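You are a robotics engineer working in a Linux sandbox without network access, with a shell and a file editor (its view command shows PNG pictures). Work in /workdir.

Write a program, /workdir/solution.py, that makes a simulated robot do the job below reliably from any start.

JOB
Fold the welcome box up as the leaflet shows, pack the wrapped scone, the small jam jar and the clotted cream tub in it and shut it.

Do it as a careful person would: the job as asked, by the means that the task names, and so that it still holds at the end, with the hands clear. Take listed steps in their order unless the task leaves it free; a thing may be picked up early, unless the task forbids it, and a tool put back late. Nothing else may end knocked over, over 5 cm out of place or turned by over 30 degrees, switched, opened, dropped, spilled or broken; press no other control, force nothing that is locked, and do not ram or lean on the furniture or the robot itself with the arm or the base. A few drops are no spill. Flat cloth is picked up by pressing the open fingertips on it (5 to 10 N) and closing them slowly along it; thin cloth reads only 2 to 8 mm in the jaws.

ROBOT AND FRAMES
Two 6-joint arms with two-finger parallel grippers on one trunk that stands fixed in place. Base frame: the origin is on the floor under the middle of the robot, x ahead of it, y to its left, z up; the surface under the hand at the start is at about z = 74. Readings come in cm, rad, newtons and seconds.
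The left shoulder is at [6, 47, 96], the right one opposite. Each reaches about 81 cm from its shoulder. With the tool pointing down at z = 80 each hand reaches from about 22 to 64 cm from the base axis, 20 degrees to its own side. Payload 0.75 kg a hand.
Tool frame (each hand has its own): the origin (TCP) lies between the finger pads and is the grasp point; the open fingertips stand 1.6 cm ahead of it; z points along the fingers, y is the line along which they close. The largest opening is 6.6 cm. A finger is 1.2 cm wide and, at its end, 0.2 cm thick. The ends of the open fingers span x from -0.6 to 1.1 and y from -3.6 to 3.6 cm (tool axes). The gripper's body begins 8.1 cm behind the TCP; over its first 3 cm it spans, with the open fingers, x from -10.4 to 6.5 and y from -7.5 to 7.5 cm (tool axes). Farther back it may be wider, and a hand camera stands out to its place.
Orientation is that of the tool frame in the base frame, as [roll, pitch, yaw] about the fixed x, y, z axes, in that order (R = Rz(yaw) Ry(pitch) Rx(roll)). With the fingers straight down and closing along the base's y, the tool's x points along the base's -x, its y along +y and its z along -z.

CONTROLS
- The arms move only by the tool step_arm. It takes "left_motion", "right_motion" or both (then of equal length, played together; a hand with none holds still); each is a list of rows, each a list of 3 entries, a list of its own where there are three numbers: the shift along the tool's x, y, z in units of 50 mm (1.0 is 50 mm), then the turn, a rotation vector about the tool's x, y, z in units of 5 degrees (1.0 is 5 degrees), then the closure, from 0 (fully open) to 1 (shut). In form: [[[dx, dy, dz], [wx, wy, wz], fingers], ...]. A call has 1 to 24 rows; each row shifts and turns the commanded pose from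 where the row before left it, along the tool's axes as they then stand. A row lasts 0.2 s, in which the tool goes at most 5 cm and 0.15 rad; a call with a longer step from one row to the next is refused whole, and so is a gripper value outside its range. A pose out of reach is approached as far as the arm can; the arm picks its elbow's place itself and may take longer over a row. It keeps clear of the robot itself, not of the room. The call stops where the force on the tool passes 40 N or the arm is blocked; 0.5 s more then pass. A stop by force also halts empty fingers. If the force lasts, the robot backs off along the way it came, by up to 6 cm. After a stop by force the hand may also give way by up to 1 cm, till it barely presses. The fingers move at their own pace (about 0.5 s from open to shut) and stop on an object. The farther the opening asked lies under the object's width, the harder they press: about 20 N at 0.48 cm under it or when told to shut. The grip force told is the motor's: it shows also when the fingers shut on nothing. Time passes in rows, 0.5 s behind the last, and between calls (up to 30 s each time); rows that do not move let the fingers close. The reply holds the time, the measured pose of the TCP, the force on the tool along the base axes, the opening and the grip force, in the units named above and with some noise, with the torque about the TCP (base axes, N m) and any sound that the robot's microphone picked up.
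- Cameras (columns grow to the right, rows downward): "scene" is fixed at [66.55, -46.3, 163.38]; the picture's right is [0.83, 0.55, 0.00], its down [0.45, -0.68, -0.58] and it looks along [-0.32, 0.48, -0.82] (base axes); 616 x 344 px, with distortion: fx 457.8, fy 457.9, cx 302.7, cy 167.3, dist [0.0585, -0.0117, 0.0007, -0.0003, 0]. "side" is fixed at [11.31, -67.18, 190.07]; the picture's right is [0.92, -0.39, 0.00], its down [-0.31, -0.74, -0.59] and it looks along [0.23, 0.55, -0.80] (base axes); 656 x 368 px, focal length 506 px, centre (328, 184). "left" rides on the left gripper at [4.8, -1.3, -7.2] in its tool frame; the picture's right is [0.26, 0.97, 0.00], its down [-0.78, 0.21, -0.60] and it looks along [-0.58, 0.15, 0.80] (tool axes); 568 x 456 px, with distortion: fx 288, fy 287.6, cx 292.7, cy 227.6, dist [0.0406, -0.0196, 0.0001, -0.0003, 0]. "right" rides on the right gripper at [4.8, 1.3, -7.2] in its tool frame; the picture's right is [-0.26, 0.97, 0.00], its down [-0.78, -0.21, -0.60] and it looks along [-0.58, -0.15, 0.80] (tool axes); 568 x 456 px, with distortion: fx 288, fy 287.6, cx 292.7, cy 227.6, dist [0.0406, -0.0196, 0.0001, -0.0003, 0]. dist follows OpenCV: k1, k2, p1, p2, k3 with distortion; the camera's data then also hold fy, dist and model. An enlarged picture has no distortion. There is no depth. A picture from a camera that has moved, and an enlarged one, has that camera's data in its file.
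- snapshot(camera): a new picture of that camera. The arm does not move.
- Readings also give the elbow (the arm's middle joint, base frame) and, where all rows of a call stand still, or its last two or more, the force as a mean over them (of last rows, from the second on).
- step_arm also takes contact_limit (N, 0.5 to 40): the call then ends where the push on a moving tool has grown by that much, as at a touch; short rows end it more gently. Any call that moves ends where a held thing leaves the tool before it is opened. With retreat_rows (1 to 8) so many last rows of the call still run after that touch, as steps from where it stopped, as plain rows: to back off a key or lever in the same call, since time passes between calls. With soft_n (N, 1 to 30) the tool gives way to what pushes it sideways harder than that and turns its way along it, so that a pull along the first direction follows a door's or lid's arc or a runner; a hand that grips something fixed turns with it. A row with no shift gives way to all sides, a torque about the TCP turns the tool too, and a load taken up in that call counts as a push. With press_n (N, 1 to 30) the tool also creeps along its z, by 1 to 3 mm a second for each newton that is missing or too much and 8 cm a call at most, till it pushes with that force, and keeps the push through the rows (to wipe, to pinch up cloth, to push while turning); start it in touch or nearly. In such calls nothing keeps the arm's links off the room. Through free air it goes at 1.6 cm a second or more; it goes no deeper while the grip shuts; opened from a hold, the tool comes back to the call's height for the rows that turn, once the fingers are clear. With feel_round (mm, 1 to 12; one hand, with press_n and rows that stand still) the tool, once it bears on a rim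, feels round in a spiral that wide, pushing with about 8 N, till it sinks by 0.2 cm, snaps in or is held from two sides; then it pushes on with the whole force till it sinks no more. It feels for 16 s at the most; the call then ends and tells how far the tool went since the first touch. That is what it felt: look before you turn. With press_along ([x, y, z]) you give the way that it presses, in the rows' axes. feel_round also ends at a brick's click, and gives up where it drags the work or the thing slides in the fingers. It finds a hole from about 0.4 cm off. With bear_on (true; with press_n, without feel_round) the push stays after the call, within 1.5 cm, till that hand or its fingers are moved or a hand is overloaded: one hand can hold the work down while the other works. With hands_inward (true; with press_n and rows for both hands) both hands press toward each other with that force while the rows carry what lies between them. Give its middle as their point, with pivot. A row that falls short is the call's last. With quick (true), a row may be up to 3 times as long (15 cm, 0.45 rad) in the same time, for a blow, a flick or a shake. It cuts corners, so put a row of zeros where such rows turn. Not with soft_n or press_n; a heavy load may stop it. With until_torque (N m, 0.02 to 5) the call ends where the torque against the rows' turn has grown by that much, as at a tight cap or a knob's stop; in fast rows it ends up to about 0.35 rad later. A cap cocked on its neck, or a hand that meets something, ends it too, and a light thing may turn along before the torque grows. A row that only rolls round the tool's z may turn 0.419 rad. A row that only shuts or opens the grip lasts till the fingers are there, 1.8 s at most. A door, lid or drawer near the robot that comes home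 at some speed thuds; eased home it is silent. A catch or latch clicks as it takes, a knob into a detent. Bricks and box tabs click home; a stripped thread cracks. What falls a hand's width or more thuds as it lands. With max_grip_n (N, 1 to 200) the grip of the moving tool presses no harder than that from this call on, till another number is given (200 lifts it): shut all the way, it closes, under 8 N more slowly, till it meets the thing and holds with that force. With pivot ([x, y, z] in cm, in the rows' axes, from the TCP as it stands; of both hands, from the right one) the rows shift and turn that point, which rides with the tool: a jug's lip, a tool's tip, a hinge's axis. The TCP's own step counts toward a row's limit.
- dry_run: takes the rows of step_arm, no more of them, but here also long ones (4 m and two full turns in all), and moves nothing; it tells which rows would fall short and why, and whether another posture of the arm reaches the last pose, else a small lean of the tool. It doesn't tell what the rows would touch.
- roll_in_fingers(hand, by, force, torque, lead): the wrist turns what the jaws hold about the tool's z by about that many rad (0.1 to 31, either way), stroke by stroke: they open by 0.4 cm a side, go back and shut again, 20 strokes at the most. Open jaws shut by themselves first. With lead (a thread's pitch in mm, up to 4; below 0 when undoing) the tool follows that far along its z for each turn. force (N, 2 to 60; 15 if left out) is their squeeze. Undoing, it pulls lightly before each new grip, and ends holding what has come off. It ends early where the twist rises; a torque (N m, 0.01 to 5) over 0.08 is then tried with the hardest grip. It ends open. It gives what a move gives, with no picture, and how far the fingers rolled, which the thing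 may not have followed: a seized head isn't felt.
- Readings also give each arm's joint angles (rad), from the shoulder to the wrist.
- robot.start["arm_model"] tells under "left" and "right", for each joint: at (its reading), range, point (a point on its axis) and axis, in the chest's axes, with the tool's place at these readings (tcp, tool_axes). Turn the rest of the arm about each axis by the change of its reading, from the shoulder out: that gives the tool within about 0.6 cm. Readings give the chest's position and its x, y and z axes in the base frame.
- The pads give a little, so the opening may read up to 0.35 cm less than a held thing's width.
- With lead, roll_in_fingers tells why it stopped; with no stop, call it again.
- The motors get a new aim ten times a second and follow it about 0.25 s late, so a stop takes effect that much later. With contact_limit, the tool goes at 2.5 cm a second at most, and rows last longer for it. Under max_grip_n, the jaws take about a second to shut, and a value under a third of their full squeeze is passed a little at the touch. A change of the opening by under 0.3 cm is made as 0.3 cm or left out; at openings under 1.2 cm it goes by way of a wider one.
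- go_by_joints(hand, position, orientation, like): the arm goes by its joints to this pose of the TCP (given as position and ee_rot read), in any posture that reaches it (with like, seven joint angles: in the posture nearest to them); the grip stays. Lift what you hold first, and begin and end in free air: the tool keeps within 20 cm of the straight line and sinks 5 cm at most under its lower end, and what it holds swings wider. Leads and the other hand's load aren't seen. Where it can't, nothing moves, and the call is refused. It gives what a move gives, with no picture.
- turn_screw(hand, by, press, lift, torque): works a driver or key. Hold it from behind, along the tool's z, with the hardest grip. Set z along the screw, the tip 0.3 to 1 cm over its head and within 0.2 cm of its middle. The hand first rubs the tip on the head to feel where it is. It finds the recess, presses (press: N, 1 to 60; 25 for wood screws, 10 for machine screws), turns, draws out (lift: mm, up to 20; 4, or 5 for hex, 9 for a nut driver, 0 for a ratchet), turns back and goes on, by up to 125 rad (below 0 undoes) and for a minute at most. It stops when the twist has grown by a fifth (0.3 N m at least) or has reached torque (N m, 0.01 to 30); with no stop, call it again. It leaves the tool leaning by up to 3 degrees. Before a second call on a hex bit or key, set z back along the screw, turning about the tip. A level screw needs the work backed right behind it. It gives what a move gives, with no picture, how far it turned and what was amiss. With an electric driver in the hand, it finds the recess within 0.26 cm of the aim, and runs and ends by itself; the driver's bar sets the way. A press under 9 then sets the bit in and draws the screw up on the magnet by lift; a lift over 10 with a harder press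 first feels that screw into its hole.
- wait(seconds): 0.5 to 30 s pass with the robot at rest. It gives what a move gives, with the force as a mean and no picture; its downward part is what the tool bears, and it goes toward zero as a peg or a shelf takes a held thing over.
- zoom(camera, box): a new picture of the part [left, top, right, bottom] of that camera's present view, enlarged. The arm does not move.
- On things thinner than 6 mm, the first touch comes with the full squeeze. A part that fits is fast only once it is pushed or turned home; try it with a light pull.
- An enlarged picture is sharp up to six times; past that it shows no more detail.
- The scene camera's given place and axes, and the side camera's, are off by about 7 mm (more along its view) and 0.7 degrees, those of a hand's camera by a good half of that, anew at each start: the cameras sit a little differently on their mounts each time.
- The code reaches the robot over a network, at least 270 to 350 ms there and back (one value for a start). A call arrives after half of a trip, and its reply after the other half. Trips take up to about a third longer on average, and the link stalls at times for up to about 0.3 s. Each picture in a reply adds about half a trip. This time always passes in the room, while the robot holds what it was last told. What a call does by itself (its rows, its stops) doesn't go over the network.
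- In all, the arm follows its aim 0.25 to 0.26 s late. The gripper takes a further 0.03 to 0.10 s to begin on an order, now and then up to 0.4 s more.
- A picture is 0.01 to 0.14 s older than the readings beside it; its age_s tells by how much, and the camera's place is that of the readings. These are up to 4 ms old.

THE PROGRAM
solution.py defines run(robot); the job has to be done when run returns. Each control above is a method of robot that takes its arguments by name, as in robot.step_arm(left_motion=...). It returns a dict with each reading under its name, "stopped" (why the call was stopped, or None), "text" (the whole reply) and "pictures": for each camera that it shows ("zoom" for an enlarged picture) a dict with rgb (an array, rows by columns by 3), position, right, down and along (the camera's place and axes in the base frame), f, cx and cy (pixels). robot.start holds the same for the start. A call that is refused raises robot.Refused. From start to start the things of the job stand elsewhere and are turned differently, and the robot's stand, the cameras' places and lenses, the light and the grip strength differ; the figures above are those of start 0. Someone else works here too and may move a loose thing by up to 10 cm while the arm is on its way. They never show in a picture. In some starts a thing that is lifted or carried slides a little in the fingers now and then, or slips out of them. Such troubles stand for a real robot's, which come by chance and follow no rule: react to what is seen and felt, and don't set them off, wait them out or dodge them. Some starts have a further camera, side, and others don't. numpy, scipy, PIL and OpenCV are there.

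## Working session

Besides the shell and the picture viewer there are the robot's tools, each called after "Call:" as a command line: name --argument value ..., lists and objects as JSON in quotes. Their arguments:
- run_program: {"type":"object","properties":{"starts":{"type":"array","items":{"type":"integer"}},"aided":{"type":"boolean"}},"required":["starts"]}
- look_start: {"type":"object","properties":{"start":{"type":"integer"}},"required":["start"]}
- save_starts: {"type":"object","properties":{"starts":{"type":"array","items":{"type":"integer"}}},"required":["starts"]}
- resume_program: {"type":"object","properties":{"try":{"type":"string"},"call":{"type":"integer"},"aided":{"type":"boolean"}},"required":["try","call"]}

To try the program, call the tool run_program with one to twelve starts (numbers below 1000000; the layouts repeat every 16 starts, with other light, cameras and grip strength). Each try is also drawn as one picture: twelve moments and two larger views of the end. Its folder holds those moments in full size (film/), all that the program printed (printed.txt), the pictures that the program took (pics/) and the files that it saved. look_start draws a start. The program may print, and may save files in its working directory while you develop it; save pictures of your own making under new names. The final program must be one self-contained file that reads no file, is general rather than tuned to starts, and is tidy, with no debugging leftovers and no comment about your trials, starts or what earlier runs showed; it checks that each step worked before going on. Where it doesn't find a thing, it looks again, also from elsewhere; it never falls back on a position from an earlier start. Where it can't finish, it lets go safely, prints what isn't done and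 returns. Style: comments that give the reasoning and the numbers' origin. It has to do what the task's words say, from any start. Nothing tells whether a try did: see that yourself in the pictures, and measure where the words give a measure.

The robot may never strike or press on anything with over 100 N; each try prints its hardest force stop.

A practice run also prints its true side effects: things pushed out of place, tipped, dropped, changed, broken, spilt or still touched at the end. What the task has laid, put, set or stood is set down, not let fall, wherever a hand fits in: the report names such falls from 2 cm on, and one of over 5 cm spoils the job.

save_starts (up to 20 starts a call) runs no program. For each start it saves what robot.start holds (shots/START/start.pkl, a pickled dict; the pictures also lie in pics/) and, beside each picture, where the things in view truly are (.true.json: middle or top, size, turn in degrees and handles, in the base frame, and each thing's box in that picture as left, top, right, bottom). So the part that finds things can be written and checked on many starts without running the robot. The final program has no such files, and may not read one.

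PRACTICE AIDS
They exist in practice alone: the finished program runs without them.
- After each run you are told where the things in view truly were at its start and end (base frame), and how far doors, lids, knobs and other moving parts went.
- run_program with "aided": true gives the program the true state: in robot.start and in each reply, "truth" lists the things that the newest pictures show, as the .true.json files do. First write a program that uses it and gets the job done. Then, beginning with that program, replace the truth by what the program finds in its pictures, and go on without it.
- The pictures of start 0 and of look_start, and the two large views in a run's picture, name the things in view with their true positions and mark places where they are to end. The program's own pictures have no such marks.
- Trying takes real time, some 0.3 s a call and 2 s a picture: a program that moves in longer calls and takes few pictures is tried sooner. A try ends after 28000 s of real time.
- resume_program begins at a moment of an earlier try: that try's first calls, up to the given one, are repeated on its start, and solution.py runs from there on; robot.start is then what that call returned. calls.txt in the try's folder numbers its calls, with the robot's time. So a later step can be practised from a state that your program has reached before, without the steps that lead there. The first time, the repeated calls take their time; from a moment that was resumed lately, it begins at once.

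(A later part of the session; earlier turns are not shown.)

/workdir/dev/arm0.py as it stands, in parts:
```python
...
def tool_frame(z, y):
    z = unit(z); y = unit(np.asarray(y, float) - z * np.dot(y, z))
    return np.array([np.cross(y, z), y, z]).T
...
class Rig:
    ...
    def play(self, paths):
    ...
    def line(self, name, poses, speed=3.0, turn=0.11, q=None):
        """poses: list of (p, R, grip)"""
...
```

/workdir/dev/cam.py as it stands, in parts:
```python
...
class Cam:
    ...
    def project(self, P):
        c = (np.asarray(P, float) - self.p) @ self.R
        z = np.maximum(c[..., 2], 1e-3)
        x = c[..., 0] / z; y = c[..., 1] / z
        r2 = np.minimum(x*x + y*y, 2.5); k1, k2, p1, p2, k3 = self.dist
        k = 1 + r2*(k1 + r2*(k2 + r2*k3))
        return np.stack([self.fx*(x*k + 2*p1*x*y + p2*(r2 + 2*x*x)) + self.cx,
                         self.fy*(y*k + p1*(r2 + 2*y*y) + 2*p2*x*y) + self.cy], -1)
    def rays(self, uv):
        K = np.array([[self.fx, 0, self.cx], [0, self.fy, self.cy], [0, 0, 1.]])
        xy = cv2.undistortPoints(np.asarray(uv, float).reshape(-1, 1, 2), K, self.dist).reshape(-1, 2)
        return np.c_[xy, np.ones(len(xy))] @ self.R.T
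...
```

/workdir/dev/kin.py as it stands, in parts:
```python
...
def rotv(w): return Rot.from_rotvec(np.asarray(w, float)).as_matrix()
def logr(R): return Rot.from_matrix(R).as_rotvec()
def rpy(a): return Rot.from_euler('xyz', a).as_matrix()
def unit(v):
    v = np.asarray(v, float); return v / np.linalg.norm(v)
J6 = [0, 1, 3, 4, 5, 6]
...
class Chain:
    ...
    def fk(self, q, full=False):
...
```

```bash
cd /workdir; cat > dev/an_calib.py <<'E'
import pickle,sys,numpy as np
exec(open('dev/kin.py').read()); exec(open('dev/cam.py').read())
from scipy.optimize import least_squares
np.set_printoptions(precision=2,suppress=True,linewidth=170)
HALF=[(2.8,-19.12),(3.05,-19.42),(6.15,-19.42),(6.42,-19.12),(7.95,-19.12),(8.27,-13.5),(8.68,-13.5),(8.68,-8.85),(8.55,-8.2),(8.6,-7.85),(8.9,-7.85),(8.9,-13.73),(12.55,-13.73),(13.58,-11.7),(13.58,-7.82),(13.78,-7.82),(13.78,7.82),(13.6,7.82),(13.6,11.72),(12.58,13.73),(8.9,13.73),(8.9,7.82),(8.6,7.82),(8.55,8.17),(8.55,13.4),(8.18,13.42),(8.2,14.0),(8.95,14.2),(9.86,14.77),(10.79,15.78),(11.69,17.17),(12.55,18.9),(12.57,26.25),(8.22,27.95),(8.17,28.62),(7.66,28.68),(6.5,33.1)]
OUT=np.array(HALF+[(-u,v) for u,v in HALF[::-1]])
def samples(step=0.4):
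    P=[];N=[]
    for a,b in zip(OUT,np.roll(OUT,-1,0)):
        L=np.linalg.norm(b-a)
        if L<1.0 or (8.4<abs(a[0])<9 and 8.4<abs(b[0])<9): continue
        t=(b-a)/L
        for s in np.arange(0.25,L-0.2,step): P.append(a+t*s); N.append([t[1],-t[0]])
    return np.array(P),np.array(N)
SP,SN=samples()
def box_pose(truth):
    loc={'welcome box':(0,0),'welcome box back wall':(0,10.82),'welcome box front wall':(0,-10.83),'welcome box inner wall':(0,-16.76),'welcome box left back ear':(-11.3,10.76),'welcome box left front ear':(-11.3,-10.76),'welcome box right back ear':(11.3,10.76),'welcome box right front ear':(11.3,-10.76),'welcome box left side':(-11.32,0),'welcome box right side':(11.32,0),'welcome box lid':(0,21.14),'welcome box wall top':(0,-13.81)}
    A=np.array([loc[t['name']] for t in truth if t['name'] in loc]); B=np.array([t['centre'][:2] for t in truth if t['name'] in loc])
    a=A-A.mean(0); b=B-B.mean(0); yaw=np.arctan2((a[:,0]*b[:,1]-a[:,1]*b[:,0]).sum(),(a*b).sum())
    R=np.array([[np.cos(yaw),-np.sin(yaw)],[np.sin(yaw),np.cos(yaw)]]); return B.mean(0)-R@A.mean(0),R
def fit(pic,o,R2):
    c=Cam(pic); p0,R0=c.p.copy(),c.R.copy()
    W=SP@R2.T+o; Nw=SN@R2.T
    facing=((c.p[:2]-W)*Nw).sum(1)>0
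    P=np.c_[W,np.where(facing,74.27,74.27)]; Q=np.c_[W+0.05*Nw,P[:,2]]
    g=cv2.GaussianBlur(c.rgb.astype(np.float32)[...,1],(0,0),0.7); H,Wd=g.shape
    x=np.zeros(6)
    def setx(x): c.p=p0+x[:3]; c.R=rotv(x[3:])@R0
    for it,rng in enumerate((45,35,25,12,6,4,3)):
        setx(x); uv=c.project(P); n=c.project(Q)-uv
        t=c.project(P+0.05*np.c_[-Nw[:,1],Nw[:,0],0*Nw[:,0]])-uv; nn=np.c_[t[:,1],-t[:,0]]; nn/=np.linalg.norm(nn,axis=1)[:,None]+1e-9; n=nn*np.sign((nn*n).sum(1))[:,None]
        s=np.arange(-rng-3,rng+3.01,0.5); pts=(uv[:,None]+s[None,:,None]*n[:,None]).astype(np.float32)
        prof=cv2.remap(g,pts[...,0],pts[...,1],cv2.INTER_LINEAR,borderValue=-1000)
        d=prof[:,4:-8]-prof[:,8:-4]; ok=(prof[:,:-12]>120)&(prof[:,12:]>33)&(prof[:,12:]<0.7*prof[:,:-12])
        d=np.where(ok,d,0); k=d.argmax(1); good=(d.max(1)>25)&(k>0)&(k<d.shape[1]-1)
        i=np.arange(len(k)); kk=np.clip(k,1,d.shape[1]-2); a,b,cc=d[i,kk-1],d[i,kk],d[i,kk+1]
        off=s[6:-6][kk]+0.5*np.clip(0.5*(a-cc)/np.minimum(a-2*b+cc,-1e-3),-.5,.5)
        tg=uv+off[:,None]*n
        def res(x):
            setx(x); return np.r_[((c.project(P[good])-tg[good])*n[good]).sum(1),x[:3]/0.7,x[3:]/0.07]
        r=least_squares(res,x,loss='cauchy',f_scale=max(rng/6,0.5)); x=r.x
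    e=res(x)[:-6]; return x,c,good.sum(),np.mean(np.abs(e)<1),np.median(np.abs(e)),(P[good],e)
if __name__=='__main__':
  for run in sys.argv[1:]:
    D=pickle.load(open(f'runs/{run}/out.pkl','rb')); o,R2=box_pose(D['truth']); res=[]
    for k,d in enumerate(D['out']):
        x,c,n,fr,md,_=fit(d['pic'],o,R2); h=d['name']; c0=Cam(d['pic'])
        p=np.array(d['r'][h+'_position']); R=rpy(d['r'][h+'_ee_rot'])
        tcp=c.p+rotv(x[3:])@(p-c0.p)
        if k%2==0: print(h[0],n,'%.2f %.2f'%(fr,md),'dTCP',tcp-p,'rot base',np.degrees(x[3:]),'rot tool',np.degrees(R.T@x[3:]),'dTCP tool',R.T@(tcp-p))
        res.append(dict(name=h,q=np.array(d['r'][h+'_joint angles'])[J6],qc=d['qc'],p=p,R=R,cp=c.p,cR=c.R,cp0=c0.p,cR0=c0.R,n=n,fr=fr))
    pickle.dump((res,D['model']),open(f'runs/{run}/fit.pkl','wb'))
E
python3 dev/an_calib.py 006_start13 006_start5
```

```text
l 94 0.98 0.05 dTCP [-0.41 -0.3  -0.79] rot base [ 0.41 -1.15 -3.36] rot tool [-1.41  0.77  3.19] dTCP tool [0.14 0.26 0.89]
l 109 0.99 0.11 dTCP [-0.2  -0.52 -0.72] rot base [ 0.97 -1.13 -3.88] rot tool [-0.15  1.34  3.93] dTCP tool [ 0.17 -0.18  0.87]
l 209 0.91 0.21 dTCP [ 0.44 -0.48 -0.43] rot base [ 0.91 -1.86 -3.01] rot tool [0.71 0.05 3.58] dTCP tool [ 0.18 -0.31  0.69]
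l 161 0.97 0.16 dTCP [ 0.09 -0.4  -0.66] rot base [ 1.63 -0.94 -3.5 ] rot tool [-0.13  0.95  3.86] dTCP tool [-0.15 -0.1   0.75]
l 120 0.97 0.09 dTCP [ 0.21 -0.52 -0.37] rot base [ 1.53 -0.92 -3.65] rot tool [ 0.28 -0.53  4.02] dTCP tool [-0.3  -0.31  0.51]
l 98 1.00 0.09 dTCP [ 0.07 -0.15 -0.58] rot base [ 1.03 -0.36 -3.45] rot tool [-1.05  0.28  3.46] dTCP tool [-0.14 -0.08  0.58]
l 192 0.90 0.13 dTCP [ 0.49 -0.42 -0.61] rot base [ 0.94 -1.74 -2.95] rot tool [ 0.92 -0.75  3.35] dTCP tool [ 0.09 -0.43  0.78]
l 203 0.97 0.19 dTCP [ 0.44 -0.25 -0.6 ] rot base [ 0.55 -1.03 -3.14] rot tool [-0.04 -0.77  3.26] dTCP tool [-0.27 -0.35  0.65]
r 217 0.99 0.13 dTCP [-0.15 -0.2   0.26] rot base [ 1.26  0.16 -1.29] rot tool [-0.4  -0.94  1.49] dTCP tool [ 0.21  0.04 -0.29]
r 146 0.99 0.10 dTCP [-0.25 -0.09  0.45] rot base [ 0.48  1.05 -1.5 ] rot tool [-0.48 -0.08  1.83] dTCP tool [ 0.2   0.23 -0.42]
r 217 0.99 0.11 dTCP [-0.15 -0.19  0.07] rot base [ 0.21  0.87 -1.42] rot tool [-0.14 -0.36  1.63] dTCP tool [ 0.17  0.12 -0.14]
r 183 0.92 0.11 dTCP [-0.37  0.09  0.41] rot base [ 1.34  0.87 -1.16] rot tool [-0.96 -0.1   1.72] dTCP tool [ 0.13  0.34 -0.43]
r 111 0.98 0.08 dTCP [-0.61  0.16  0.45] rot base [ 1.32  0.07 -1.36] rot tool [-0.71 -0.45  1.7 ] dTCP tool [ 0.27  0.39 -0.61]
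r 93 0.97 0.10 dTCP [-0.25  0.26  0.51] rot base [ 1.13 -0.17 -1.61] rot tool [-0.7   0.39  1.81] dTCP tool [ 0.33  0.08 -0.53]
r 153 0.97 0.29 dTCP [-0.24  0.19  0.51] rot base [ 1.11  0.34 -1.36] rot tool [-0.79  0.34  1.57] dTCP tool [ 0.33  0.2  -0.46]
r 87 0.98 0.07 dTCP [-0.36 -0.02  0.34] rot base [ 1.1  -0.05 -1.64] rot tool [-0.74 -0.47  1.76] dTCP tool [ 0.29  0.11 -0.39]
l 92 0.79 0.35 dTCP [ -3.78 -13.83  -6.63] rot base [ 21.57 -24.07  23.42] rot tool [-12.46 -36.6   -9.92] dTCP tool [ 1.96 -7.08 13.98]
l 102 0.98 0.07 dTCP [ 0.06 -0.57 -1.09] rot base [ 1.69 -1.95 -2.12] rot tool [-1.64  0.31  2.89] dTCP tool [0.04 0.08 1.23]
l 238 0.97 0.25 dTCP [ 0.44 -0.45 -0.99] rot base [ 1.36 -1.76 -2.24] rot tool [ 0.67 -0.63  3.02] dTCP tool [ 0.05 -0.07  1.17]
l 156 1.00 0.10 dTCP [ 0.14 -0.52 -0.99] rot base [ 1.41 -1.82 -2.32] rot tool [-1.22  0.47  2.99] dTCP tool [-0.14 -0.13  1.11]
l 134 1.00 0.11 dTCP [ 0.24 -0.58 -0.73] rot base [ 1.31 -1.31 -2.92] rot tool [-0.18 -0.77  3.37] dTCP tool [-0.17 -0.42  0.85]
l 85 0.99 0.11 dTCP [ 0.1  -0.19 -1.06] rot base [ 1.31 -1.7  -2.15] rot tool [-2.02 -0.68  2.16] dTCP tool [-0.19 -0.1   1.06]
l 244 0.96 0.14 dTCP [ 0.52 -0.26 -1.07] rot base [ 1.23 -1.76 -2.12] rot tool [ 0.78 -1.26  2.63] dTCP tool [-0.09 -0.24  1.19]
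l 107 0.98 0.09 dTCP [-0.15 -0.49 -0.98] rot base [ 1.72 -1.99 -2.11] rot tool [-1.47  0.72  2.95] dTCP tool [ 0.1  -0.28  1.06]
r 179 0.99 0.15 dTCP [ 0.58 -0.01 -0.38] rot base [ 1.1  -0.35  2.88] rot tool [-1.39  0.97 -2.6 ] dTCP tool [-0.5  -0.37  0.31]
r 226 0.99 0.09 dTCP [ 0.24  0.19 -0.32] rot base [ 1.94 -0.19  3.46] rot tool [-2.01 -1.06 -3.26] dTCP tool [-0.08 -0.27  0.34]
r 152 1.00 0.16 dTCP [ 0.7  -0.95 -0.85] rot base [-1.85  1.79  3.58] rot tool [ 1.92  0.73 -3.9 ] dTCP tool [-1.   -0.36  0.98]
r 158 0.97 0.17 dTCP [ 0.28 -0.18 -0.48] rot base [ 0.97 -1.29  3.02] rot tool [ 0.29  1.18 -3.21] dTCP tool [-0.53 -0.03  0.23]
r 188 0.99 0.07 dTCP [ 0.37 -0.2  -0.62] rot base [0.77 1.71 4.14] rot tool [-2.46  0.12 -3.82] dTCP tool [ 0.18 -0.47  0.56]
r 129 1.00 0.10 dTCP [ 0.27 -0.82 -0.81] rot base [-0.61  1.37  4.18] rot tool [ 1.96  0.17 -3.98] dTCP tool [-0.95 -0.08  0.7 ]
r 83 0.99 0.14 dTCP [ 0.62 -0.93 -0.86] rot base [-1.76  1.57  2.93] rot tool [ 2.13  0.31 -3.08] dTCP tool [-1.07 -0.28  0.88]
r 138 0.97 0.14 dTCP [ 0.68 -0.67 -0.83] rot base [-1.06  0.52  3.14] rot tool [ 1.28  1.03 -2.93] dTCP tool [-0.96 -0.48  0.67]
```

```bash
cd /workdir; cat > dev/an_calib2.py <<'E'
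import pickle,sys,numpy as np
exec(open('dev/kin.py').read()); exec(open('dev/cam.py').read())
from scipy.optimize import least_squares
np.set_printoptions(precision=2,suppress=True,linewidth=170)
def grav(ch,q):
    p,R,pts,axs=ch.fk(q,True)
    # masses: upper arm, forearm, wrist+gripper
    coms=[(1,0.8,(pts[1]+pts[2])/2),(2,0.4,(pts[2]+pts[3])/2),(3,0.4,(pts[3]+pts[4])/2),(5,1.0,p+R@np.array([-1.0,0,-11]))]
    t=np.zeros(6)
    for k,m,c in coms:
        for j in range(k+1): t[j]+=np.cross(c-pts[j],[0,0,-9.81*m])@axs[j]/100
    return t
if __name__=='__main__':
  for run in sys.argv[1:]:
    res,model=pickle.load(open(f'runs/{run}/fit.pkl','rb'))
    for h in ('left','right'):
        ch=Chain(model[h],np.array([0,0,96.])); D=[d for d in res if d['name']==h and d['fr']>0.89 and d['n']>80]
        for d in D:
            d['g']=grav(ch,d['q']); p,R=ch.fk(d['q']); d['mp']=R.T@(d['cp0']-p); d['mR']=R.T@d['cR0']; d['s']=np.tanh((d['qc']-d['q'])/0.002)
        for mode in range(4):
            def f(x,raw=False):
                out=[]
                for d in D:
                    q=d['q']+x[:6]+(mode>=1)*x[12:18]*d['g']+(mode>=2)*x[18:24]*np.tanh(d['g']/0.05)+(mode>=3)*x[24:30]*d['s']
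                    p,R=ch.fk(q); cp=p+R@(d['mp']+x[6:9]); cR=R@rotv(x[9:12])@d['mR']
                    tip=np.array([0,0,1.6]); ct=rotv(x[9:12]).T@(tip-d['mp']-x[6:9]); 
                    e=(d['cp']+d['cR']@d['mR'].T@ct)-(p+R@tip)
                    out.append(np.r_[e/0.05,logr(d['cR']@cR.T)/0.003])
                if raw: return np.array(out)
                return np.r_[np.ravel(out),x[:6]/0.03,x[6:9]/0.25,x[9:12]/0.005,x[12:18]/0.02,x[18:]/0.01]
            r=least_squares(f,np.zeros(30),loss='soft_l1'); x=r.x; e=f(x,True)
            print(run,h,mode,len(D),'rms pos',np.sqrt((e[:,:3]**2).mean(0))*0.05,'rot',np.degrees(np.sqrt((e[:,3:]**2).mean(0))*0.003))
            if mode in(0,3): print('    off',np.degrees(x[:6]),'mount',x[6:9],np.degrees(x[9:12]),'\n    comp',np.degrees(x[12:18]),'bl',np.degrees(x[18:24]),'dir',np.degrees(x[24:]))
E
python3 dev/an_calib2.py 006_start13 006_start5
```

```text
006_start13 left 0 16 rms pos [0.08 0.07 0.06] rot [0.12 0.15 0.17]
    off [ 0.47  0.49 -0.48 -1.7   0.25 -1.92] mount [-0.1  -0.12  0.47] [0.36 0.43 0.05] 
    comp [0. 0. 0. 0. 0. 0.] bl [0. 0. 0. 0. 0. 0.] dir [0. 0. 0. 0. 0. 0.]
006_start13 left 1 16 rms pos [0.07 0.06 0.06] rot [0.11 0.14 0.19]
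006_start13 left 2 16 rms pos [0.07 0.06 0.06] rot [0.12 0.14 0.15]
006_start13 left 3 16 rms pos [0.07 0.07 0.05] rot [0.11 0.15 0.15]
    off [ 0.44  0.64 -0.22 -1.7   0.42 -2.03] mount [-0.11 -0.13  0.49] [0.36 0.38 0.05] 
    comp [ 0.   -0.03 -0.06  0.49 -0.32  0.05] bl [-0.    0.07 -0.02  0.06 -0.11  0.26] dir [-0.    0.03 -0.01 -0.05 -0.02  0.04]
006_start13 right 0 16 rms pos [0.09 0.13 0.12] rot [0.18 0.24 0.13]
    off [ 0.14 -0.42  0.34 -0.07 -0.44  1.75] mount [ 0.22  0.01 -0.18] [-0.37 -0.04  0.04] 
    comp [0. 0. 0. 0. 0. 0.] bl [0. 0. 0. 0. 0. 0.] dir [0. 0. 0. 0. 0. 0.]
006_start13 right 1 16 rms pos [0.09 0.12 0.1 ] rot [0.22 0.24 0.11]
006_start13 right 2 16 rms pos [0.09 0.1  0.11] rot [0.23 0.24 0.12]
006_start13 right 3 16 rms pos [0.09 0.08 0.1 ] rot [0.24 0.23 0.12]
    off [ 0.14 -0.09 -1.15 -0.41 -0.6   1.77] mount [ 0.19  0.01 -0.14] [-0.3  -0.06  0.04] 
    comp [ 0.   -0.05  0.42  0.31 -0.86  0.05] bl [ 0.   -0.01 -0.11  0.02  0.29  0.07] dir [0.01 0.02 0.08 0.36 0.13 0.07]
006_start5 left 0 15 rms pos [0.09 0.09 0.07] rot [0.14 0.15 0.14]
    off [ 0.58  0.55 -0.01 -1.97 -0.62 -0.9 ] mount [-0.15 -0.22  0.69] [-0.28 -0.06  0.04] 
    comp [0. 0. 0. 0. 0. 0.] bl [0. 0. 0. 0. 0. 0.] dir [0. 0. 0. 0. 0. 0.]
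006_start5 left 1 15 rms pos [0.09 0.09 0.06] rot [0.14 0.14 0.14]
006_start5 left 2 15 rms pos [0.09 0.1  0.06] rot [0.13 0.15 0.15]
006_start5 left 3 15 rms pos [0.07 0.09 0.06] rot [0.13 0.18 0.15]
    off [ 0.59  0.79 -1.16 -2.06 -0.63 -0.89] mount [-0.14 -0.23  0.7 ] [-0.27 -0.05  0.04] 
    comp [ 0.   -0.04  0.29 -0.17 -0.07  0.01] bl [-0.    0.08 -0.11  0.18  0.03  0.05] dir [-0.04 -0.    0.01 -0.12 -0.01  0.02]
006_start5 right 0 16 rms pos [0.13 0.13 0.09] rot [0.16 0.19 0.13]
    off [-1.13  0.52 -0.6   1.6   1.73 -4.96] mount [-0.27 -0.07  0.52] [-0.24 -0.22 -0.05] 
    comp [0. 0. 0. 0. 0. 0.] bl [0. 0. 0. 0. 0. 0.] dir [0. 0. 0. 0. 0. 0.]
006_start5 right 1 16 rms pos [0.13 0.11 0.1 ] rot [0.22 0.14 0.13]
006_start5 right 2 16 rms pos [0.11 0.11 0.09] rot [0.21 0.17 0.14]
006_start5 right 3 16 rms pos [0.11 0.11 0.09] rot [0.21 0.19 0.14]
    off [-1.15  0.27  1.4   1.57  1.64 -5.  ] mount [-0.27 -0.08  0.51] [-0.2  -0.2  -0.05] 
    comp [-0.    0.03 -0.54 -1.13  0.31  0.03] bl [-0.    0.03  0.12  0.22  0.11 -0.01] dir [-0.01  0.02 -0.02  0.09 -0.04  0.01]
```

```bash
cd /workdir; cat dev/kin.py dev/cam.py dev/arm0.py > solution.py; cat >> solution.py <<'E'
import pickle
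def run(robot):
    rig=Rig(robot); out=[]
    th={t['name']:t for t in robot.start['truth']}; b=th['welcome box']; o=np.array(b['centre'])
    home={n:h.ch.fk(h.q) for n,h in rig.h.items()}
    for name,other,sg in (('left','right',1),('right','left',-1)):
        h=rig.h[name]
        rig.play({other:rig.line(other,[(np.array([30,-sg*32,100.]),home[other][1],0)])})
        R=tool_frame([0.15,-sg*0.3,-1],[1,0,0]) if 0 else tool_frame([0.15,-sg*0.3,-1],[0,1,0])
        p=o+np.array([-1,0,3.5])
        rig.play({name:rig.line(name,[(p+[0,0,8],R,0),(p,R,0)])})
        for g in (0,0.25,0.5,0.75,1):
            rig.play({name:[(h.q,g)]*3})
            out.append(dict(name=name,r={a:b for a,b in rig.r.items() if a not in('pictures',)},pic=robot.snapshot(camera=name)['pictures'][name],zoom=robot.zoom(camera=name,box=[170,100,420,300])['pictures']['zoom']))
        rig.play({name:rig.line(name,[(p+[0,0,15],R,0)])})
    pickle.dump(dict(out=out,truth=robot.start['truth'],model=robot.start['arm_model']),open('out.pkl','wb'))
E
```

```text
(no output)
```

Call:
run_program --starts '[13]' --aided true

```text
start 13: the program crashed; ended at 39 s after 36 calls; force stops 0; side effects: none; picture: runs/007_start13/film.png
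truly, at the start (base frame, cm): welcome box middle [36.5, 9.6, 74.1], turned 8.0 degrees; wrapped scone middle [56.1, -11.2, 75.5], turned 140.0 degrees; welcome box inside top [36.5, 9.8, 74.3], turned 8.0 degrees; small jam jar middle [37.9, -16.4, 75.6], turned 19.0 degrees; clotted cream tub middle [36.8, -26.2, 75.3], turned -172.0 degrees; welcome box left side middle [25.3, 8.0, 74.1], turned to -0.0 degrees (shut 90.0, open 0.0); welcome box front wall middle [38.1, -1.1, 74.1], turned to -0.0 degrees (shut 90.0, open 0.0); welcome box back wall middle [34.9, 20.3, 74.1], turned to -0.0 degrees (shut 90.0, open 0.0); welcome box wall top middle [38.5, -4.0, 74.1], turned to -0.0 degrees (shut 90.0, open 0.0); welcome box left front ear middle [26.9, -2.7, 74.1], turned to -0.0 degrees (shut 90.0, open 0.0); welcome box right side middle [47.7, 11.3, 74.1], turned to -0.0 degrees (shut 90.0, open 0.0); welcome box left back ear middle [23.7, 18.6, 74.1], turned to 0.0 degrees (shut 90.0, open 0.0); welcome box inner wall middle [38.9, -7.0, 74.1], turned to -0.0 degrees (shut 90.0, open 0.0); welcome box right front ear middle [49.2, 0.6, 74.1], turned to -0.0 degrees (shut 90.0, open 0.0); welcome box right back ear middle [46.1, 21.9, 74.1], turned to 0.0 degrees (shut 90.0, open 0.0); welcome box lid middle [33.4, 30.5, 74.1], turned to 0.0 degrees (shut 90.0, open 0.0)
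truly, at the end (base frame, cm): welcome box middle [36.5, 9.6, 74.1], turned 8.0 degrees; wrapped scone middle [56.1, -11.2, 75.5], turned 140.0 degrees; welcome box inside top [36.5, 9.8, 74.3], turned 8.0 degrees; small jam jar middle [37.9, -16.4, 75.6], turned 19.0 degrees; clotted cream tub middle [36.8, -26.2, 75.3], turned -172.0 degrees; welcome box left side middle [25.3, 8.0, 74.1], turned to -0.0 degrees (shut 90.0, open 0.0); welcome box front wall middle [38.1, -1.1, 74.1], turned to -0.0 degrees (shut 90.0, open 0.0); welcome box back wall middle [34.9, 20.3, 74.1], turned to -0.0 degrees (shut 90.0, open 0.0); welcome box right side middle [47.7, 11.3, 74.1], turned to -0.0 degrees (shut 90.0, open 0.0); welcome box wall top middle [38.5, -4.0, 74.1], turned to -0.0 degrees (shut 90.0, open 0.0); welcome box left front ear middle [26.9, -2.7, 74.1], turned to -0.0 degrees (shut 90.0, open 0.0); welcome box left back ear middle [23.7, 18.6, 74.1], turned to 0.0 degrees (shut 90.0, open 0.0); welcome box right front ear middle [49.2, 0.6, 74.1], turned to -0.0 degrees (shut 90.0, open 0.0); welcome box right back ear middle [46.1, 21.9, 74.1], turned to 0.0 degrees (shut 90.0, open 0.0); welcome box inner wall middle [38.9, -7.0, 74.1], turned to -0.0 degrees (shut 90.0, open 0.0); welcome box lid middle [33.4, 30.5, 74.1], turned to 0.0 degrees (shut 90.0, open 0.0)
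truly, parts that move: welcome box left side turns from 90 (shut) to 0 (open) degrees: -0 at the start, -0 to -0 on the way, -0 at the end; welcome box front wall turns from 90 (shut) to 0 (open) degrees: -0 at the start, -0 to -0 on the way, -0 at the end; welcome box back wall turns from 90 (shut) to 0 (open) degrees: -0 at the start, -0 to -0 on the way, -0 at the end; welcome box wall top turns from 90 (shut) to 0 (open) degrees: -0 at the start, -0 to -0 on the way, -0 at the end; welcome box left front ear turns from 90 (shut) to 0 (open) degrees: -0 at the start, -0 to -0 on the way, -0 at the end; welcome box right side turns from 90 (shut) to 0 (open) degrees: -0 at the start, -0 to -0 on the way, -0 at the end; welcome box left back ear turns from 90 (shut) to 0 (open) degrees: 0 at the start, 0 to 0 on the way, 0 at the end; welcome box inner wall turns from 90 (shut) to 0 (open) degrees: -0 at the start, -0 to -0 on the way, -0 at the end
Traceback (most recent call last):
  File "solution.py", line 135, in run
    rig.play({name:rig.line(name,[(p+[0,0,15],R,0)])})
    ~~~~~~~~^^^^^^^^^^^^^^^^^^^^^^^^^^^^^^^^^^^^^^^^^^
  File "solution.py", line 95, in play
    self.took(self.robot.step_arm(**{k + '_motion': v[i:i + 24] for k, v in rows.items()}))
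              ~~~~~~~~~~~~~~~~~~~^^^^^^^^^^^^^^^^^^^^^^^^^^^^^^^^^^^^^^^^^^^^^^^^^^^^^^^^^
Refused: row 1 steps farther than a row can; nothing moved
```

```bash
cd /workdir; python3 - <<'E'
import pickle,numpy as np,cv2
D=pickle.load(open('runs/007_start13/out.pkl','rb'))['out']
print([d['r'][d['name']+'_width'] for d in D])
g=lambda t:(255*(t/255.)**0.6).astype(np.uint8)
cv2.imwrite('/tmp/a.png',np.vstack([np.hstack([g(D[0]['pic']['rgb']),g(D[0]['zoom']['rgb'])]),np.hstack([g(D[2]['pic']['rgb']),g(D[3]['zoom']['rgb'])])])[...,::-1])
E
```

```text
Traceback (most recent call last):
  File "<stdin>", line 2, in <module>
FileNotFoundError: [Errno 2] No such file or directory: 'runs/007_start13/out.pkl'
```

View /tmp/a.png

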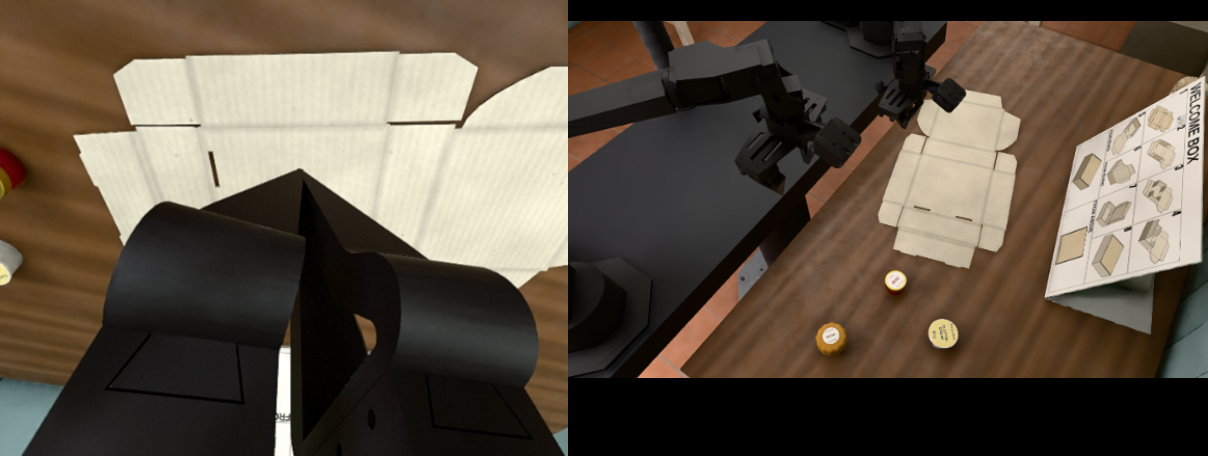

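```bash
cd /workdir; ls runs/007_start13/pics/*.png | xargs -n1 basename | tr '\n' ' '; python3 - <<'E'
import numpy as np,cv2,glob
L=sorted(glob.glob('runs/007_start13/pics/*left.png'))[1:]; Z=sorted(glob.glob('runs/007_start13/pics/*zoom.png'))
g=lambda f:(255*(cv2.imread(f)/255.)**0.6).astype(np.uint8)
cv2.imwrite('/tmp/a.png',np.hstack([g(L[0]),g(Z[0])]))
E
```

```text
000_left.png 000_right.png 000_scene.png 000_side.png 005_left.png 006_zoom.png 008_left.png 009_zoom.png 012_left.png 013_zoom.png 015_left.png 016_zoom.png 019_left.png 020_zoom.png 027_right.png 028_zoom.png 030_right.png 031_zoom.png 034_right.png 035_zoom.png 037_right.png 038_zoom.png 041_right.png 042_zoom.png Traceback (most recent call last):
  File "<stdin>", line 4, in <module>
    return _nx.concatenate(arrs, 1, dtype=dtype, casting=casting)
           ~~~~~~~~~~~~~~~^^^^^^^^^^^^^^^^^^^^^^^^^^^^^^^^^^^^^^^
ValueError: all the input array dimensions except for the concatenation axis must match exactly, but along dimension 0, the array at index 0 has size 456 and the array at index 1 has size 453
```

View /tmp/a.png

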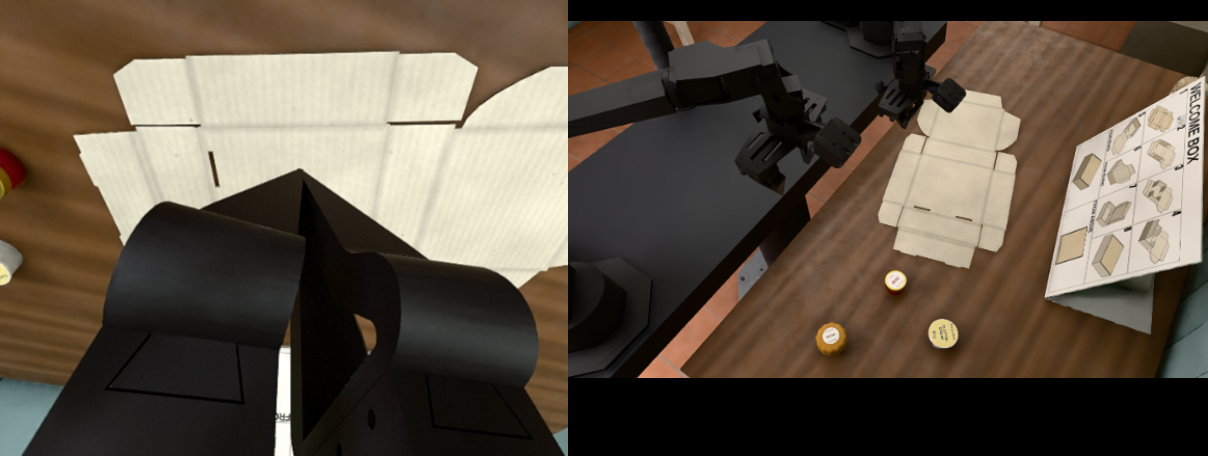

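```bash
cd /workdir; cat > dev/mont.py <<'E'
import sys,os,cv2,numpy as np
def mont(ims,cols=2,w=560,gamma=1.0,out='/tmp/a.png'):
    if os.path.exists(out): os.remove(out)
    ims=[cv2.imread(i) if isinstance(i,str) else np.ascontiguousarray(i[...,::-1]) for i in ims]
    ims=[cv2.resize(i,(w,int(i.shape[0]*w/i.shape[1])),interpolation=cv2.INTER_AREA if i.shape[1]>w else cv2.INTER_CUBIC) for i in ims]
    rows=[ims[i:i+cols] for i in range(0,len(ims),cols)]
    M=np.zeros((sum(max(i.shape[0] for i in r) for r in rows),w*cols,3),np.uint8); y=0
    for r in rows:
        for k,i in enumerate(r): M[y:y+i.shape[0],k*w:(k+1)*w]=i
        y+=max(i.shape[0] for i in r)
    cv2.imwrite(out,(255*(M/255.)**gamma).astype(np.uint8))
if __name__=='__main__':
    if os.path.exists('/tmp/a.png'): os.remove('/tmp/a.png')
    mont(sys.argv[4:],int(sys.argv[1]),int(sys.argv[2]),float(sys.argv[3]))
E
python3 dev/mont.py 2 568 0.6 runs/007_start13/pics/005_left.png runs/007_start13/pics/006_zoom.png
```

```text
(no output)
```

View /tmp/a.png

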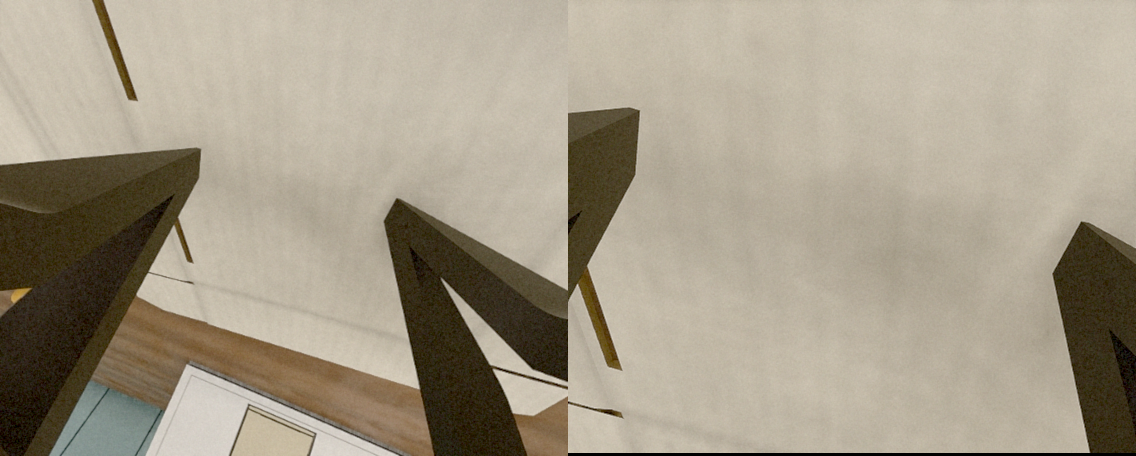

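```bash
cd /workdir; cat > dev/an_tips.py <<'E'
import pickle,sys,numpy as np,json,glob
exec(open('dev/kin.py').read()); exec(open('dev/cam.py').read())
from scipy.optimize import least_squares
sys.path.insert(0,'dev'); from mont import mont
np.set_printoptions(precision=3,suppress=True,linewidth=170)
def toolcam(pic,p,R):
    c=Cam(pic); c.p=R.T@(c.p-p); c.R=R.T@c.R; return c
def corners(c):
    """pixel corners of both finger silhouettes"""
    g=cv2.GaussianBlur(c.rgb.astype(np.float32).max(2),(0,0),0.6); out=[]
    for sg in (-1,1):
        a=c.project([0.2,sg*3.3,1.6]); inside=c.project([0.3,sg*3.55,0.3]); outside=c.project([0.3,sg*2.0,2.2])
        gi=np.median(g[int(inside[1])-3:int(inside[1])+4,int(inside[0])-3:int(inside[0])+4]); go=np.median(g[int(outside[1])-6:int(outside[1])+7,int(outside[0])-6:int(outside[0])+7])
        x0,y0=int(a[0])-70,int(a[1])-60; sub=cv2.resize(g[y0:y0+140,x0:x0+140],None,fx=4,fy=4,interpolation=cv2.INTER_LINEAR)
        m=(sub<(gi+go)/2).astype(np.uint8); n,l=cv2.connectedComponents(m); k=l[int(inside[1]-y0)*4,int(inside[0]-x0)*4]
        cs=cv2.findContours((l==k).astype(np.uint8),cv2.RETR_EXTERNAL,cv2.CHAIN_APPROX_NONE)[0][0][:,0]
        P=(cv2.approxPolyDP(cs,5,True)[:,0]+0.5)/4-0.5+[x0,y0]
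        out.append((P,go-gi))
    return out
rows=[]
for s in range(16):
    d=pickle.load(open(f'shots/{s}/start.pkl','rb'))
    for h in ('left','right'):
        c=toolcam(d['pictures'][h],np.array(d[h+'_position']),rpy(d[h+'_ee_rot']))
        if s<2: print(h,c.p,c.R.T.ravel(),c.fx,c.cx,c.cy,c.rgb.shape)
        for sg,(P,con) in zip((-1,1),corners(c)):
            if con<40: continue
            r=c.rays(P); X=c.p+r*((sg*3.3-c.p[1])/r[:,1])[:,None]; Z=c.p+r*((1.65-c.p[2])/r[:,2])[:,None]
            near=np.linalg.norm(Z-[0.2,sg*3.3,1.65],axis=1)<1.2
            if near.sum()==2:
                o=np.argsort(-Z[near][:,0]); rows.append((h,sg,Z[near][o],X[near][o]))
for h in('left','right'):
  for sg in(-1,1):
    Z=np.array([r[2] for r in rows if r[0]==h and r[1]==sg]); 
    if len(Z): print(h,sg,len(Z),np.mean(Z,0)[:,:2].ravel(),'sd',np.std(Z,0)[:,:2].ravel())
E
python3 dev/an_tips.py
```

```text
left [ 4.829 -1.325 -7.308] [ 0.257  0.966 -0.001 -0.775  0.206 -0.597 -0.577  0.154  0.802] 288.0 292.7 227.6 (456, 568, 3)
right [ 4.819  1.26  -7.275] [-0.255  0.967 -0.001 -0.776 -0.205 -0.596 -0.577 -0.152  0.803] 288.0 292.7 227.6 (456, 568, 3)
left [ 4.799 -1.3   -7.321] [ 0.256  0.967 -0.001 -0.775  0.205 -0.597 -0.577  0.154  0.802] 288.0 292.7 227.6 (456, 568, 3)
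right [ 4.824  1.285 -7.257] [-0.256  0.967 -0.001 -0.775 -0.205 -0.597 -0.577 -0.152  0.802] 288.0 292.7 227.6 (456, 568, 3)
left -1 1 [ 0.937 -3.444 -0.042 -3.41 ] sd [0. 0. 0. 0.]
right -1 5 [ 0.824 -3.604 -0.209 -3.611] sd [0.245 0.413 0.23  0.404]
right 1 4 [1.011 3.483 0.008 3.306] sd [0.223 0.148 0.256 0.241]
```

```bash
cd /workdir; cat > dev/an_tips2.py <<'E'
import pickle,sys,numpy as np,json,glob
exec(open('dev/kin.py').read()); exec(open('dev/cam.py').read())
from scipy.optimize import least_squares
sys.path.insert(0,'dev'); from mont import mont
np.set_printoptions(precision=3,suppress=True,linewidth=170)
MOUNT={('13','left'):([-0.1,-0.12,0.47],[0.36,0.43,0.05]),('13','right'):([0.22,0.01,-0.18],[-0.37,-0.04,0.04]),('5','left'):([-0.15,-0.22,0.69],[-0.28,-0.06,0.04]),('5','right'):([-0.27,-0.07,0.52],[-0.24,-0.22,-0.05])}
for st in ('13','5'):
    D=pickle.load(open(f'runs/006_start{st}/out.pkl','rb'))
    for h in ('left','right'):
        ch=Chain(D['model'][h],np.array([0,0,96.])); L=[d for d in D['out'] if d['name']==h]
        mx=np.max([d['pic']['rgb'][...,1] for d in L],0).astype(np.float32); mx=np.percentile([d['pic']['rgb'][...,1] for d in L],80,axis=0).astype(np.float32)
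        ps=[]
        for d in L:
            p,R=ch.fk(np.array(d['r'][h+'_joint angles'])[J6]); c=Cam(d['pic']); ps.append(R.T@(c.p-p))
        c.R=rotv(np.radians(MOUNT[st,h][1]))@R.T@c.R; c.p=np.mean(ps,0)+MOUNT[st,h][0]
        print(st,h,np.mean(ps,0),L[0]['r'][h+'_width'])
        for sg in (-1,1):
            a=c.project([0.2,sg*3.3,1.6]); inside=c.project([0.3,sg*3.55,0.3]); x0,y0=int(a[0])-70,int(a[1])-60
            sub=cv2.resize(mx[y0:y0+140,x0:x0+140],None,fx=4,fy=4,interpolation=cv2.INTER_LINEAR)
            m=(sub<105).astype(np.uint8); n,l=cv2.connectedComponents(m); k=l[int(inside[1]-y0)*4,int(inside[0]-x0)*4]
            cs=max(cv2.findContours((l==k).astype(np.uint8),cv2.RETR_EXTERNAL,cv2.CHAIN_APPROX_NONE)[0],key=len)[:,0]
            P=(cv2.approxPolyDP(cs,5,True)[:,0]+0.5)/4-0.5+[x0,y0]
            r=c.rays(P); Z=c.p+r*((1.65-c.p[2])/r[:,2])[:,None]
            print('   ',sg,' '.join('(%.2f,%.2f)'%tuple(z[:2]) for z in Z))
E
python3 dev/an_tips2.py
```

```text
13 left [ 4.846 -1.278 -7.323] 6.59
    -1 (0.91,-3.31) (0.92,-3.45) (0.20,-5.42) (-3.84,-5.69) (-3.54,-4.51) (-0.09,-3.30)
    1 (0.85,3.20) (-0.18,3.23) (-3.48,5.49) (-2.92,7.54) (-2.15,6.70) (-2.83,7.86) (-2.80,7.98) (0.16,6.04)
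13 right [ 4.823  1.281 -7.259] 6.59
    -1 (0.83,-3.15) (0.80,-3.49) (0.00,-6.38) (-2.91,-8.25) (-3.03,-7.85) (-2.22,-6.54) (-3.14,-7.47) (-3.73,-5.43) (-0.19,-3.19)
    1 (0.88,3.27) (-0.10,3.24) (-3.77,4.47) (-4.12,5.76) (0.05,5.51)
5 left [ 4.799 -1.285 -7.331] 6.6
    -1 (0.69,-3.43) (0.64,-3.71) (-0.03,-5.37) (-3.71,-5.63) (-3.41,-4.46) (-0.31,-3.41)
    1 (0.66,3.28) (-0.14,3.26) (-0.39,3.33) (-3.49,5.52) (-2.96,7.50) (-2.57,7.13) (-2.90,7.71) (-2.82,8.01) (-0.04,6.14) (0.67,3.46)
5 right [ 4.844  1.283 -7.25 ] 6.6
    -1 (0.71,-3.17) (0.70,-3.46) (-0.02,-6.18) (-2.69,-7.94) (-2.83,-7.47) (-2.46,-6.87) (-2.89,-7.26) (-3.43,-5.31) (-0.25,-3.19)
    1 (0.73,3.38) (-0.28,3.36) (-3.40,4.51) (-3.69,5.61) (0.05,5.31) (0.73,3.51)
```

```bash
cd /workdir
cat > dev/arm1.py <<'E'
FRIC = np.array([.002, .016, .008, .0045, .0045, .004])
TIP = np.array([0.3, 0, 1.65])
def tool_frame(z, y):
    z = unit(z); y = unit(np.asarray(y, float) - z * np.dot(y, z))
    return np.array([np.cross(y, z), y, z]).T
class Hand:
    def __init__(self, name, start):
        self.name = name
        self.ch = Chain(start['arm_model'][name], np.array([0, 0, 96.]))
        self.off = np.zeros(6)
        self.q = self.ch.q0.copy(); self.qm = self.q.copy(); self.qc = self.q.copy()
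        self.cmd = self.ch.fk(self.q); self.grip = 0.; self.lead = np.zeros(6); self.bias = np.zeros(6)
    def fk(self, q): return self.ch.fk(q + self.off)
    def ik(self, p, R, q):
        q, e = self.ch.ik(p, R, q + self.off); return q - self.off, e
    def row(self, qc, grip):
        p, R = self.ch.fk(qc); p0, R0 = self.cmd
        d = R0.T @ (p - p0); w = logr(R0.T @ R)
        d *= min(1, 4.9 / (np.linalg.norm(d) + 1e-9)); w *= min(1, 0.147 / (np.linalg.norm(w) + 1e-9))
        self.cmd = (p0 + R0 @ d, R0 @ rotv(w)); self.qc = qc
        return [list(d / 5), list(w / np.radians(5)), float(grip)]
class Rig:
    def __init__(self, robot):
        self.robot = robot; self.r = robot.start
        self.h = {n: Hand(n, robot.start) for n in ('left', 'right')}
    def play(self, paths, **opt):
        n = max(len(p) for p in paths.values()); rows = {}
        for name, path in paths.items():
            h = self.h[name]; rows[name] = []
            for k in range(n):
                q, g = path[min(k, len(path) - 1)]
                h.lead = np.clip(h.lead + 2.0 * (q - h.q), -FRIC, FRIC); h.q = q; h.grip = g
                rows[name].append(h.row(q + h.lead + h.bias, g))
        for i in range(0, n, 24):
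            self.took(self.robot.step_arm(**{k + '_motion': v[i:i + 24] for k, v in rows.items()}, **opt))
            if self.r['stopped']: print('STOP', self.r['stopped'])
    def took(self, r):
        self.r = r
        for n, h in self.h.items(): h.qm = np.array(r[n + '_joint angles'])[J6]
    def line(self, name, poses, speed=3.0, turn=0.10):
        h = self.h[name]; q = h.q; p0, R0 = h.fk(q); g0 = h.grip; out = []; worst = 0
        for p, R, g in poses:
            w = logr(R0.T @ R); n = int(max(np.linalg.norm(p - p0) / speed, np.linalg.norm(w) / turn) + 0.999) or 1
            for i in range(1, n + 1):
                q, e = h.ik(p0 + (p - p0) * i / n, R0 @ rotv(w * i / n), q); worst = max(worst, e)
                out.append((q, g0 + (g - g0) * i / n))
            p0, R0, g0 = p, R, g
        if worst > 0.1: print('IK short', name, np.round(p, 1), round(worst, 2))
        return out
    def move(self, speed=3.0, **kw):
        self.play({n: self.line(n, p, speed) for n, p in kw.items()})
def width_of(g): return 6.6 * (1 - g)
class Exp:
    """experiments in the box frame with the truth"""
    def __init__(self, robot):
        self.robot = robot; self.rig = Rig(robot); self.th = {}
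        self.rig.h['left'].off = np.radians([0.47,0.49,-0.48,-1.7,0.25,-1.92]); self.rig.h['right'].off = np.radians([0.14,-0.42,0.34,-0.07,-0.44,1.75])
        self.upd(); self.frame()
    def upd(self):
        for t in self.rig.r.get('truth', []): self.th[t['name'].replace('welcome box ', '')] = t
    def frame(self):
        b = self.th['welcome box']; a = np.radians(b['yaw'])
        self.o = np.array([*b['centre'][:2], 74.]); self.B = rotv([0, 0, a])
    def pose(self, at, z, y, g, f=0):
        """fingertip f (+1/-1 along tool y, 0 the middle) at box point at"""
        R = self.B @ tool_frame(z, y)
        return self.o + self.B @ np.array(at, float) - R @ (TIP + [0, f * (width_of(g) / 2 + 0.09), 0]), R, g
    def tip(self, name, f=0):
        h = self.rig.h[name]; p, R = h.fk(h.qm)
        return self.B.T @ (p + R @ (TIP + [0, f * (self.rig.r[name + '_width'] / 2 + 0.09), 0]) - self.o)
    def say(self, tag, name=None, f=0):
        self.upd(); b = self.th['welcome box']
        s = ' '.join('%s=%.0f' % (''.join(w[0] for w in k.split()) if k != 'lid' else k, t['now']) for k, t in sorted(self.th.items()) if abs(t.get('now', 0)) > 0.6)
        t = '' if name is None else 'tip%s F%s' % (np.round(self.tip(name, f), 2).tolist(), np.round(self.B.T @ self.rig.r[name + '_wrist_force']).astype(int).tolist())
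        print(tag, t, 'box', np.round(self.B.T @ (np.array(b['centre']) - self.o), 1).tolist(), b['yaw'], b['tilt'], s, self.rig.r.get('sound', ''))
E
cat dev/kin.py dev/cam.py dev/arm1.py > solution.py; cat >> solution.py <<'E'
def run(robot):
    E=Exp(robot); rig=E.rig; P=E.pose
    zr=[0.1,0.65,-0.75]; yr=[-1,0,0]
    zl=[0.7,0,-0.7]; yl=[0.7,0,0.7]
    rig.move(right=[P([1,-3,6],zr,yr,1)],left=[P([-15.3,4,8],zl,yl,0,-1)])
    print(np.round(rig.h['left'].q,2),np.round(rig.h['right'].q,2))
    rig.move(1.0,right=[P([1,-3,-0.7],zr,yr,1)],left=[P([-15.3,4,-0.3],zl,yl,0,-1)])
    E.say('hold','right'); E.say('down','left',-1)
    robot.snapshot(camera='left')
    rig.move(0.4,left=[P([-13.3,4,-0.3],zl,yl,0,-1)]); E.say('edge','left',-1)
    robot.snapshot(camera='left')
    def arc(a,r): return P([-8.65-r*np.cos(np.radians(a)),4,0.13+r*np.sin(np.radians(a))],zl,yl,0,-1)
    for a,r in ((5,4.6),(12,4.5),(25,4.2),(45,3.7)):
        rig.move(0.4,left=[arc(a,r)]); E.say('a%d'%a,'left',-1)
    for a in (70,90,110,130):
        rig.move(0.6,left=[arc(a,3.7)]); E.say('a%d'%a,'left',-1)
        rig.move(0.6,left=[arc(25,3.7)]); E.say('  back')
    rig.took(robot.wait(seconds=10)); E.say('wait')
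E
```

```text
(no output)
```

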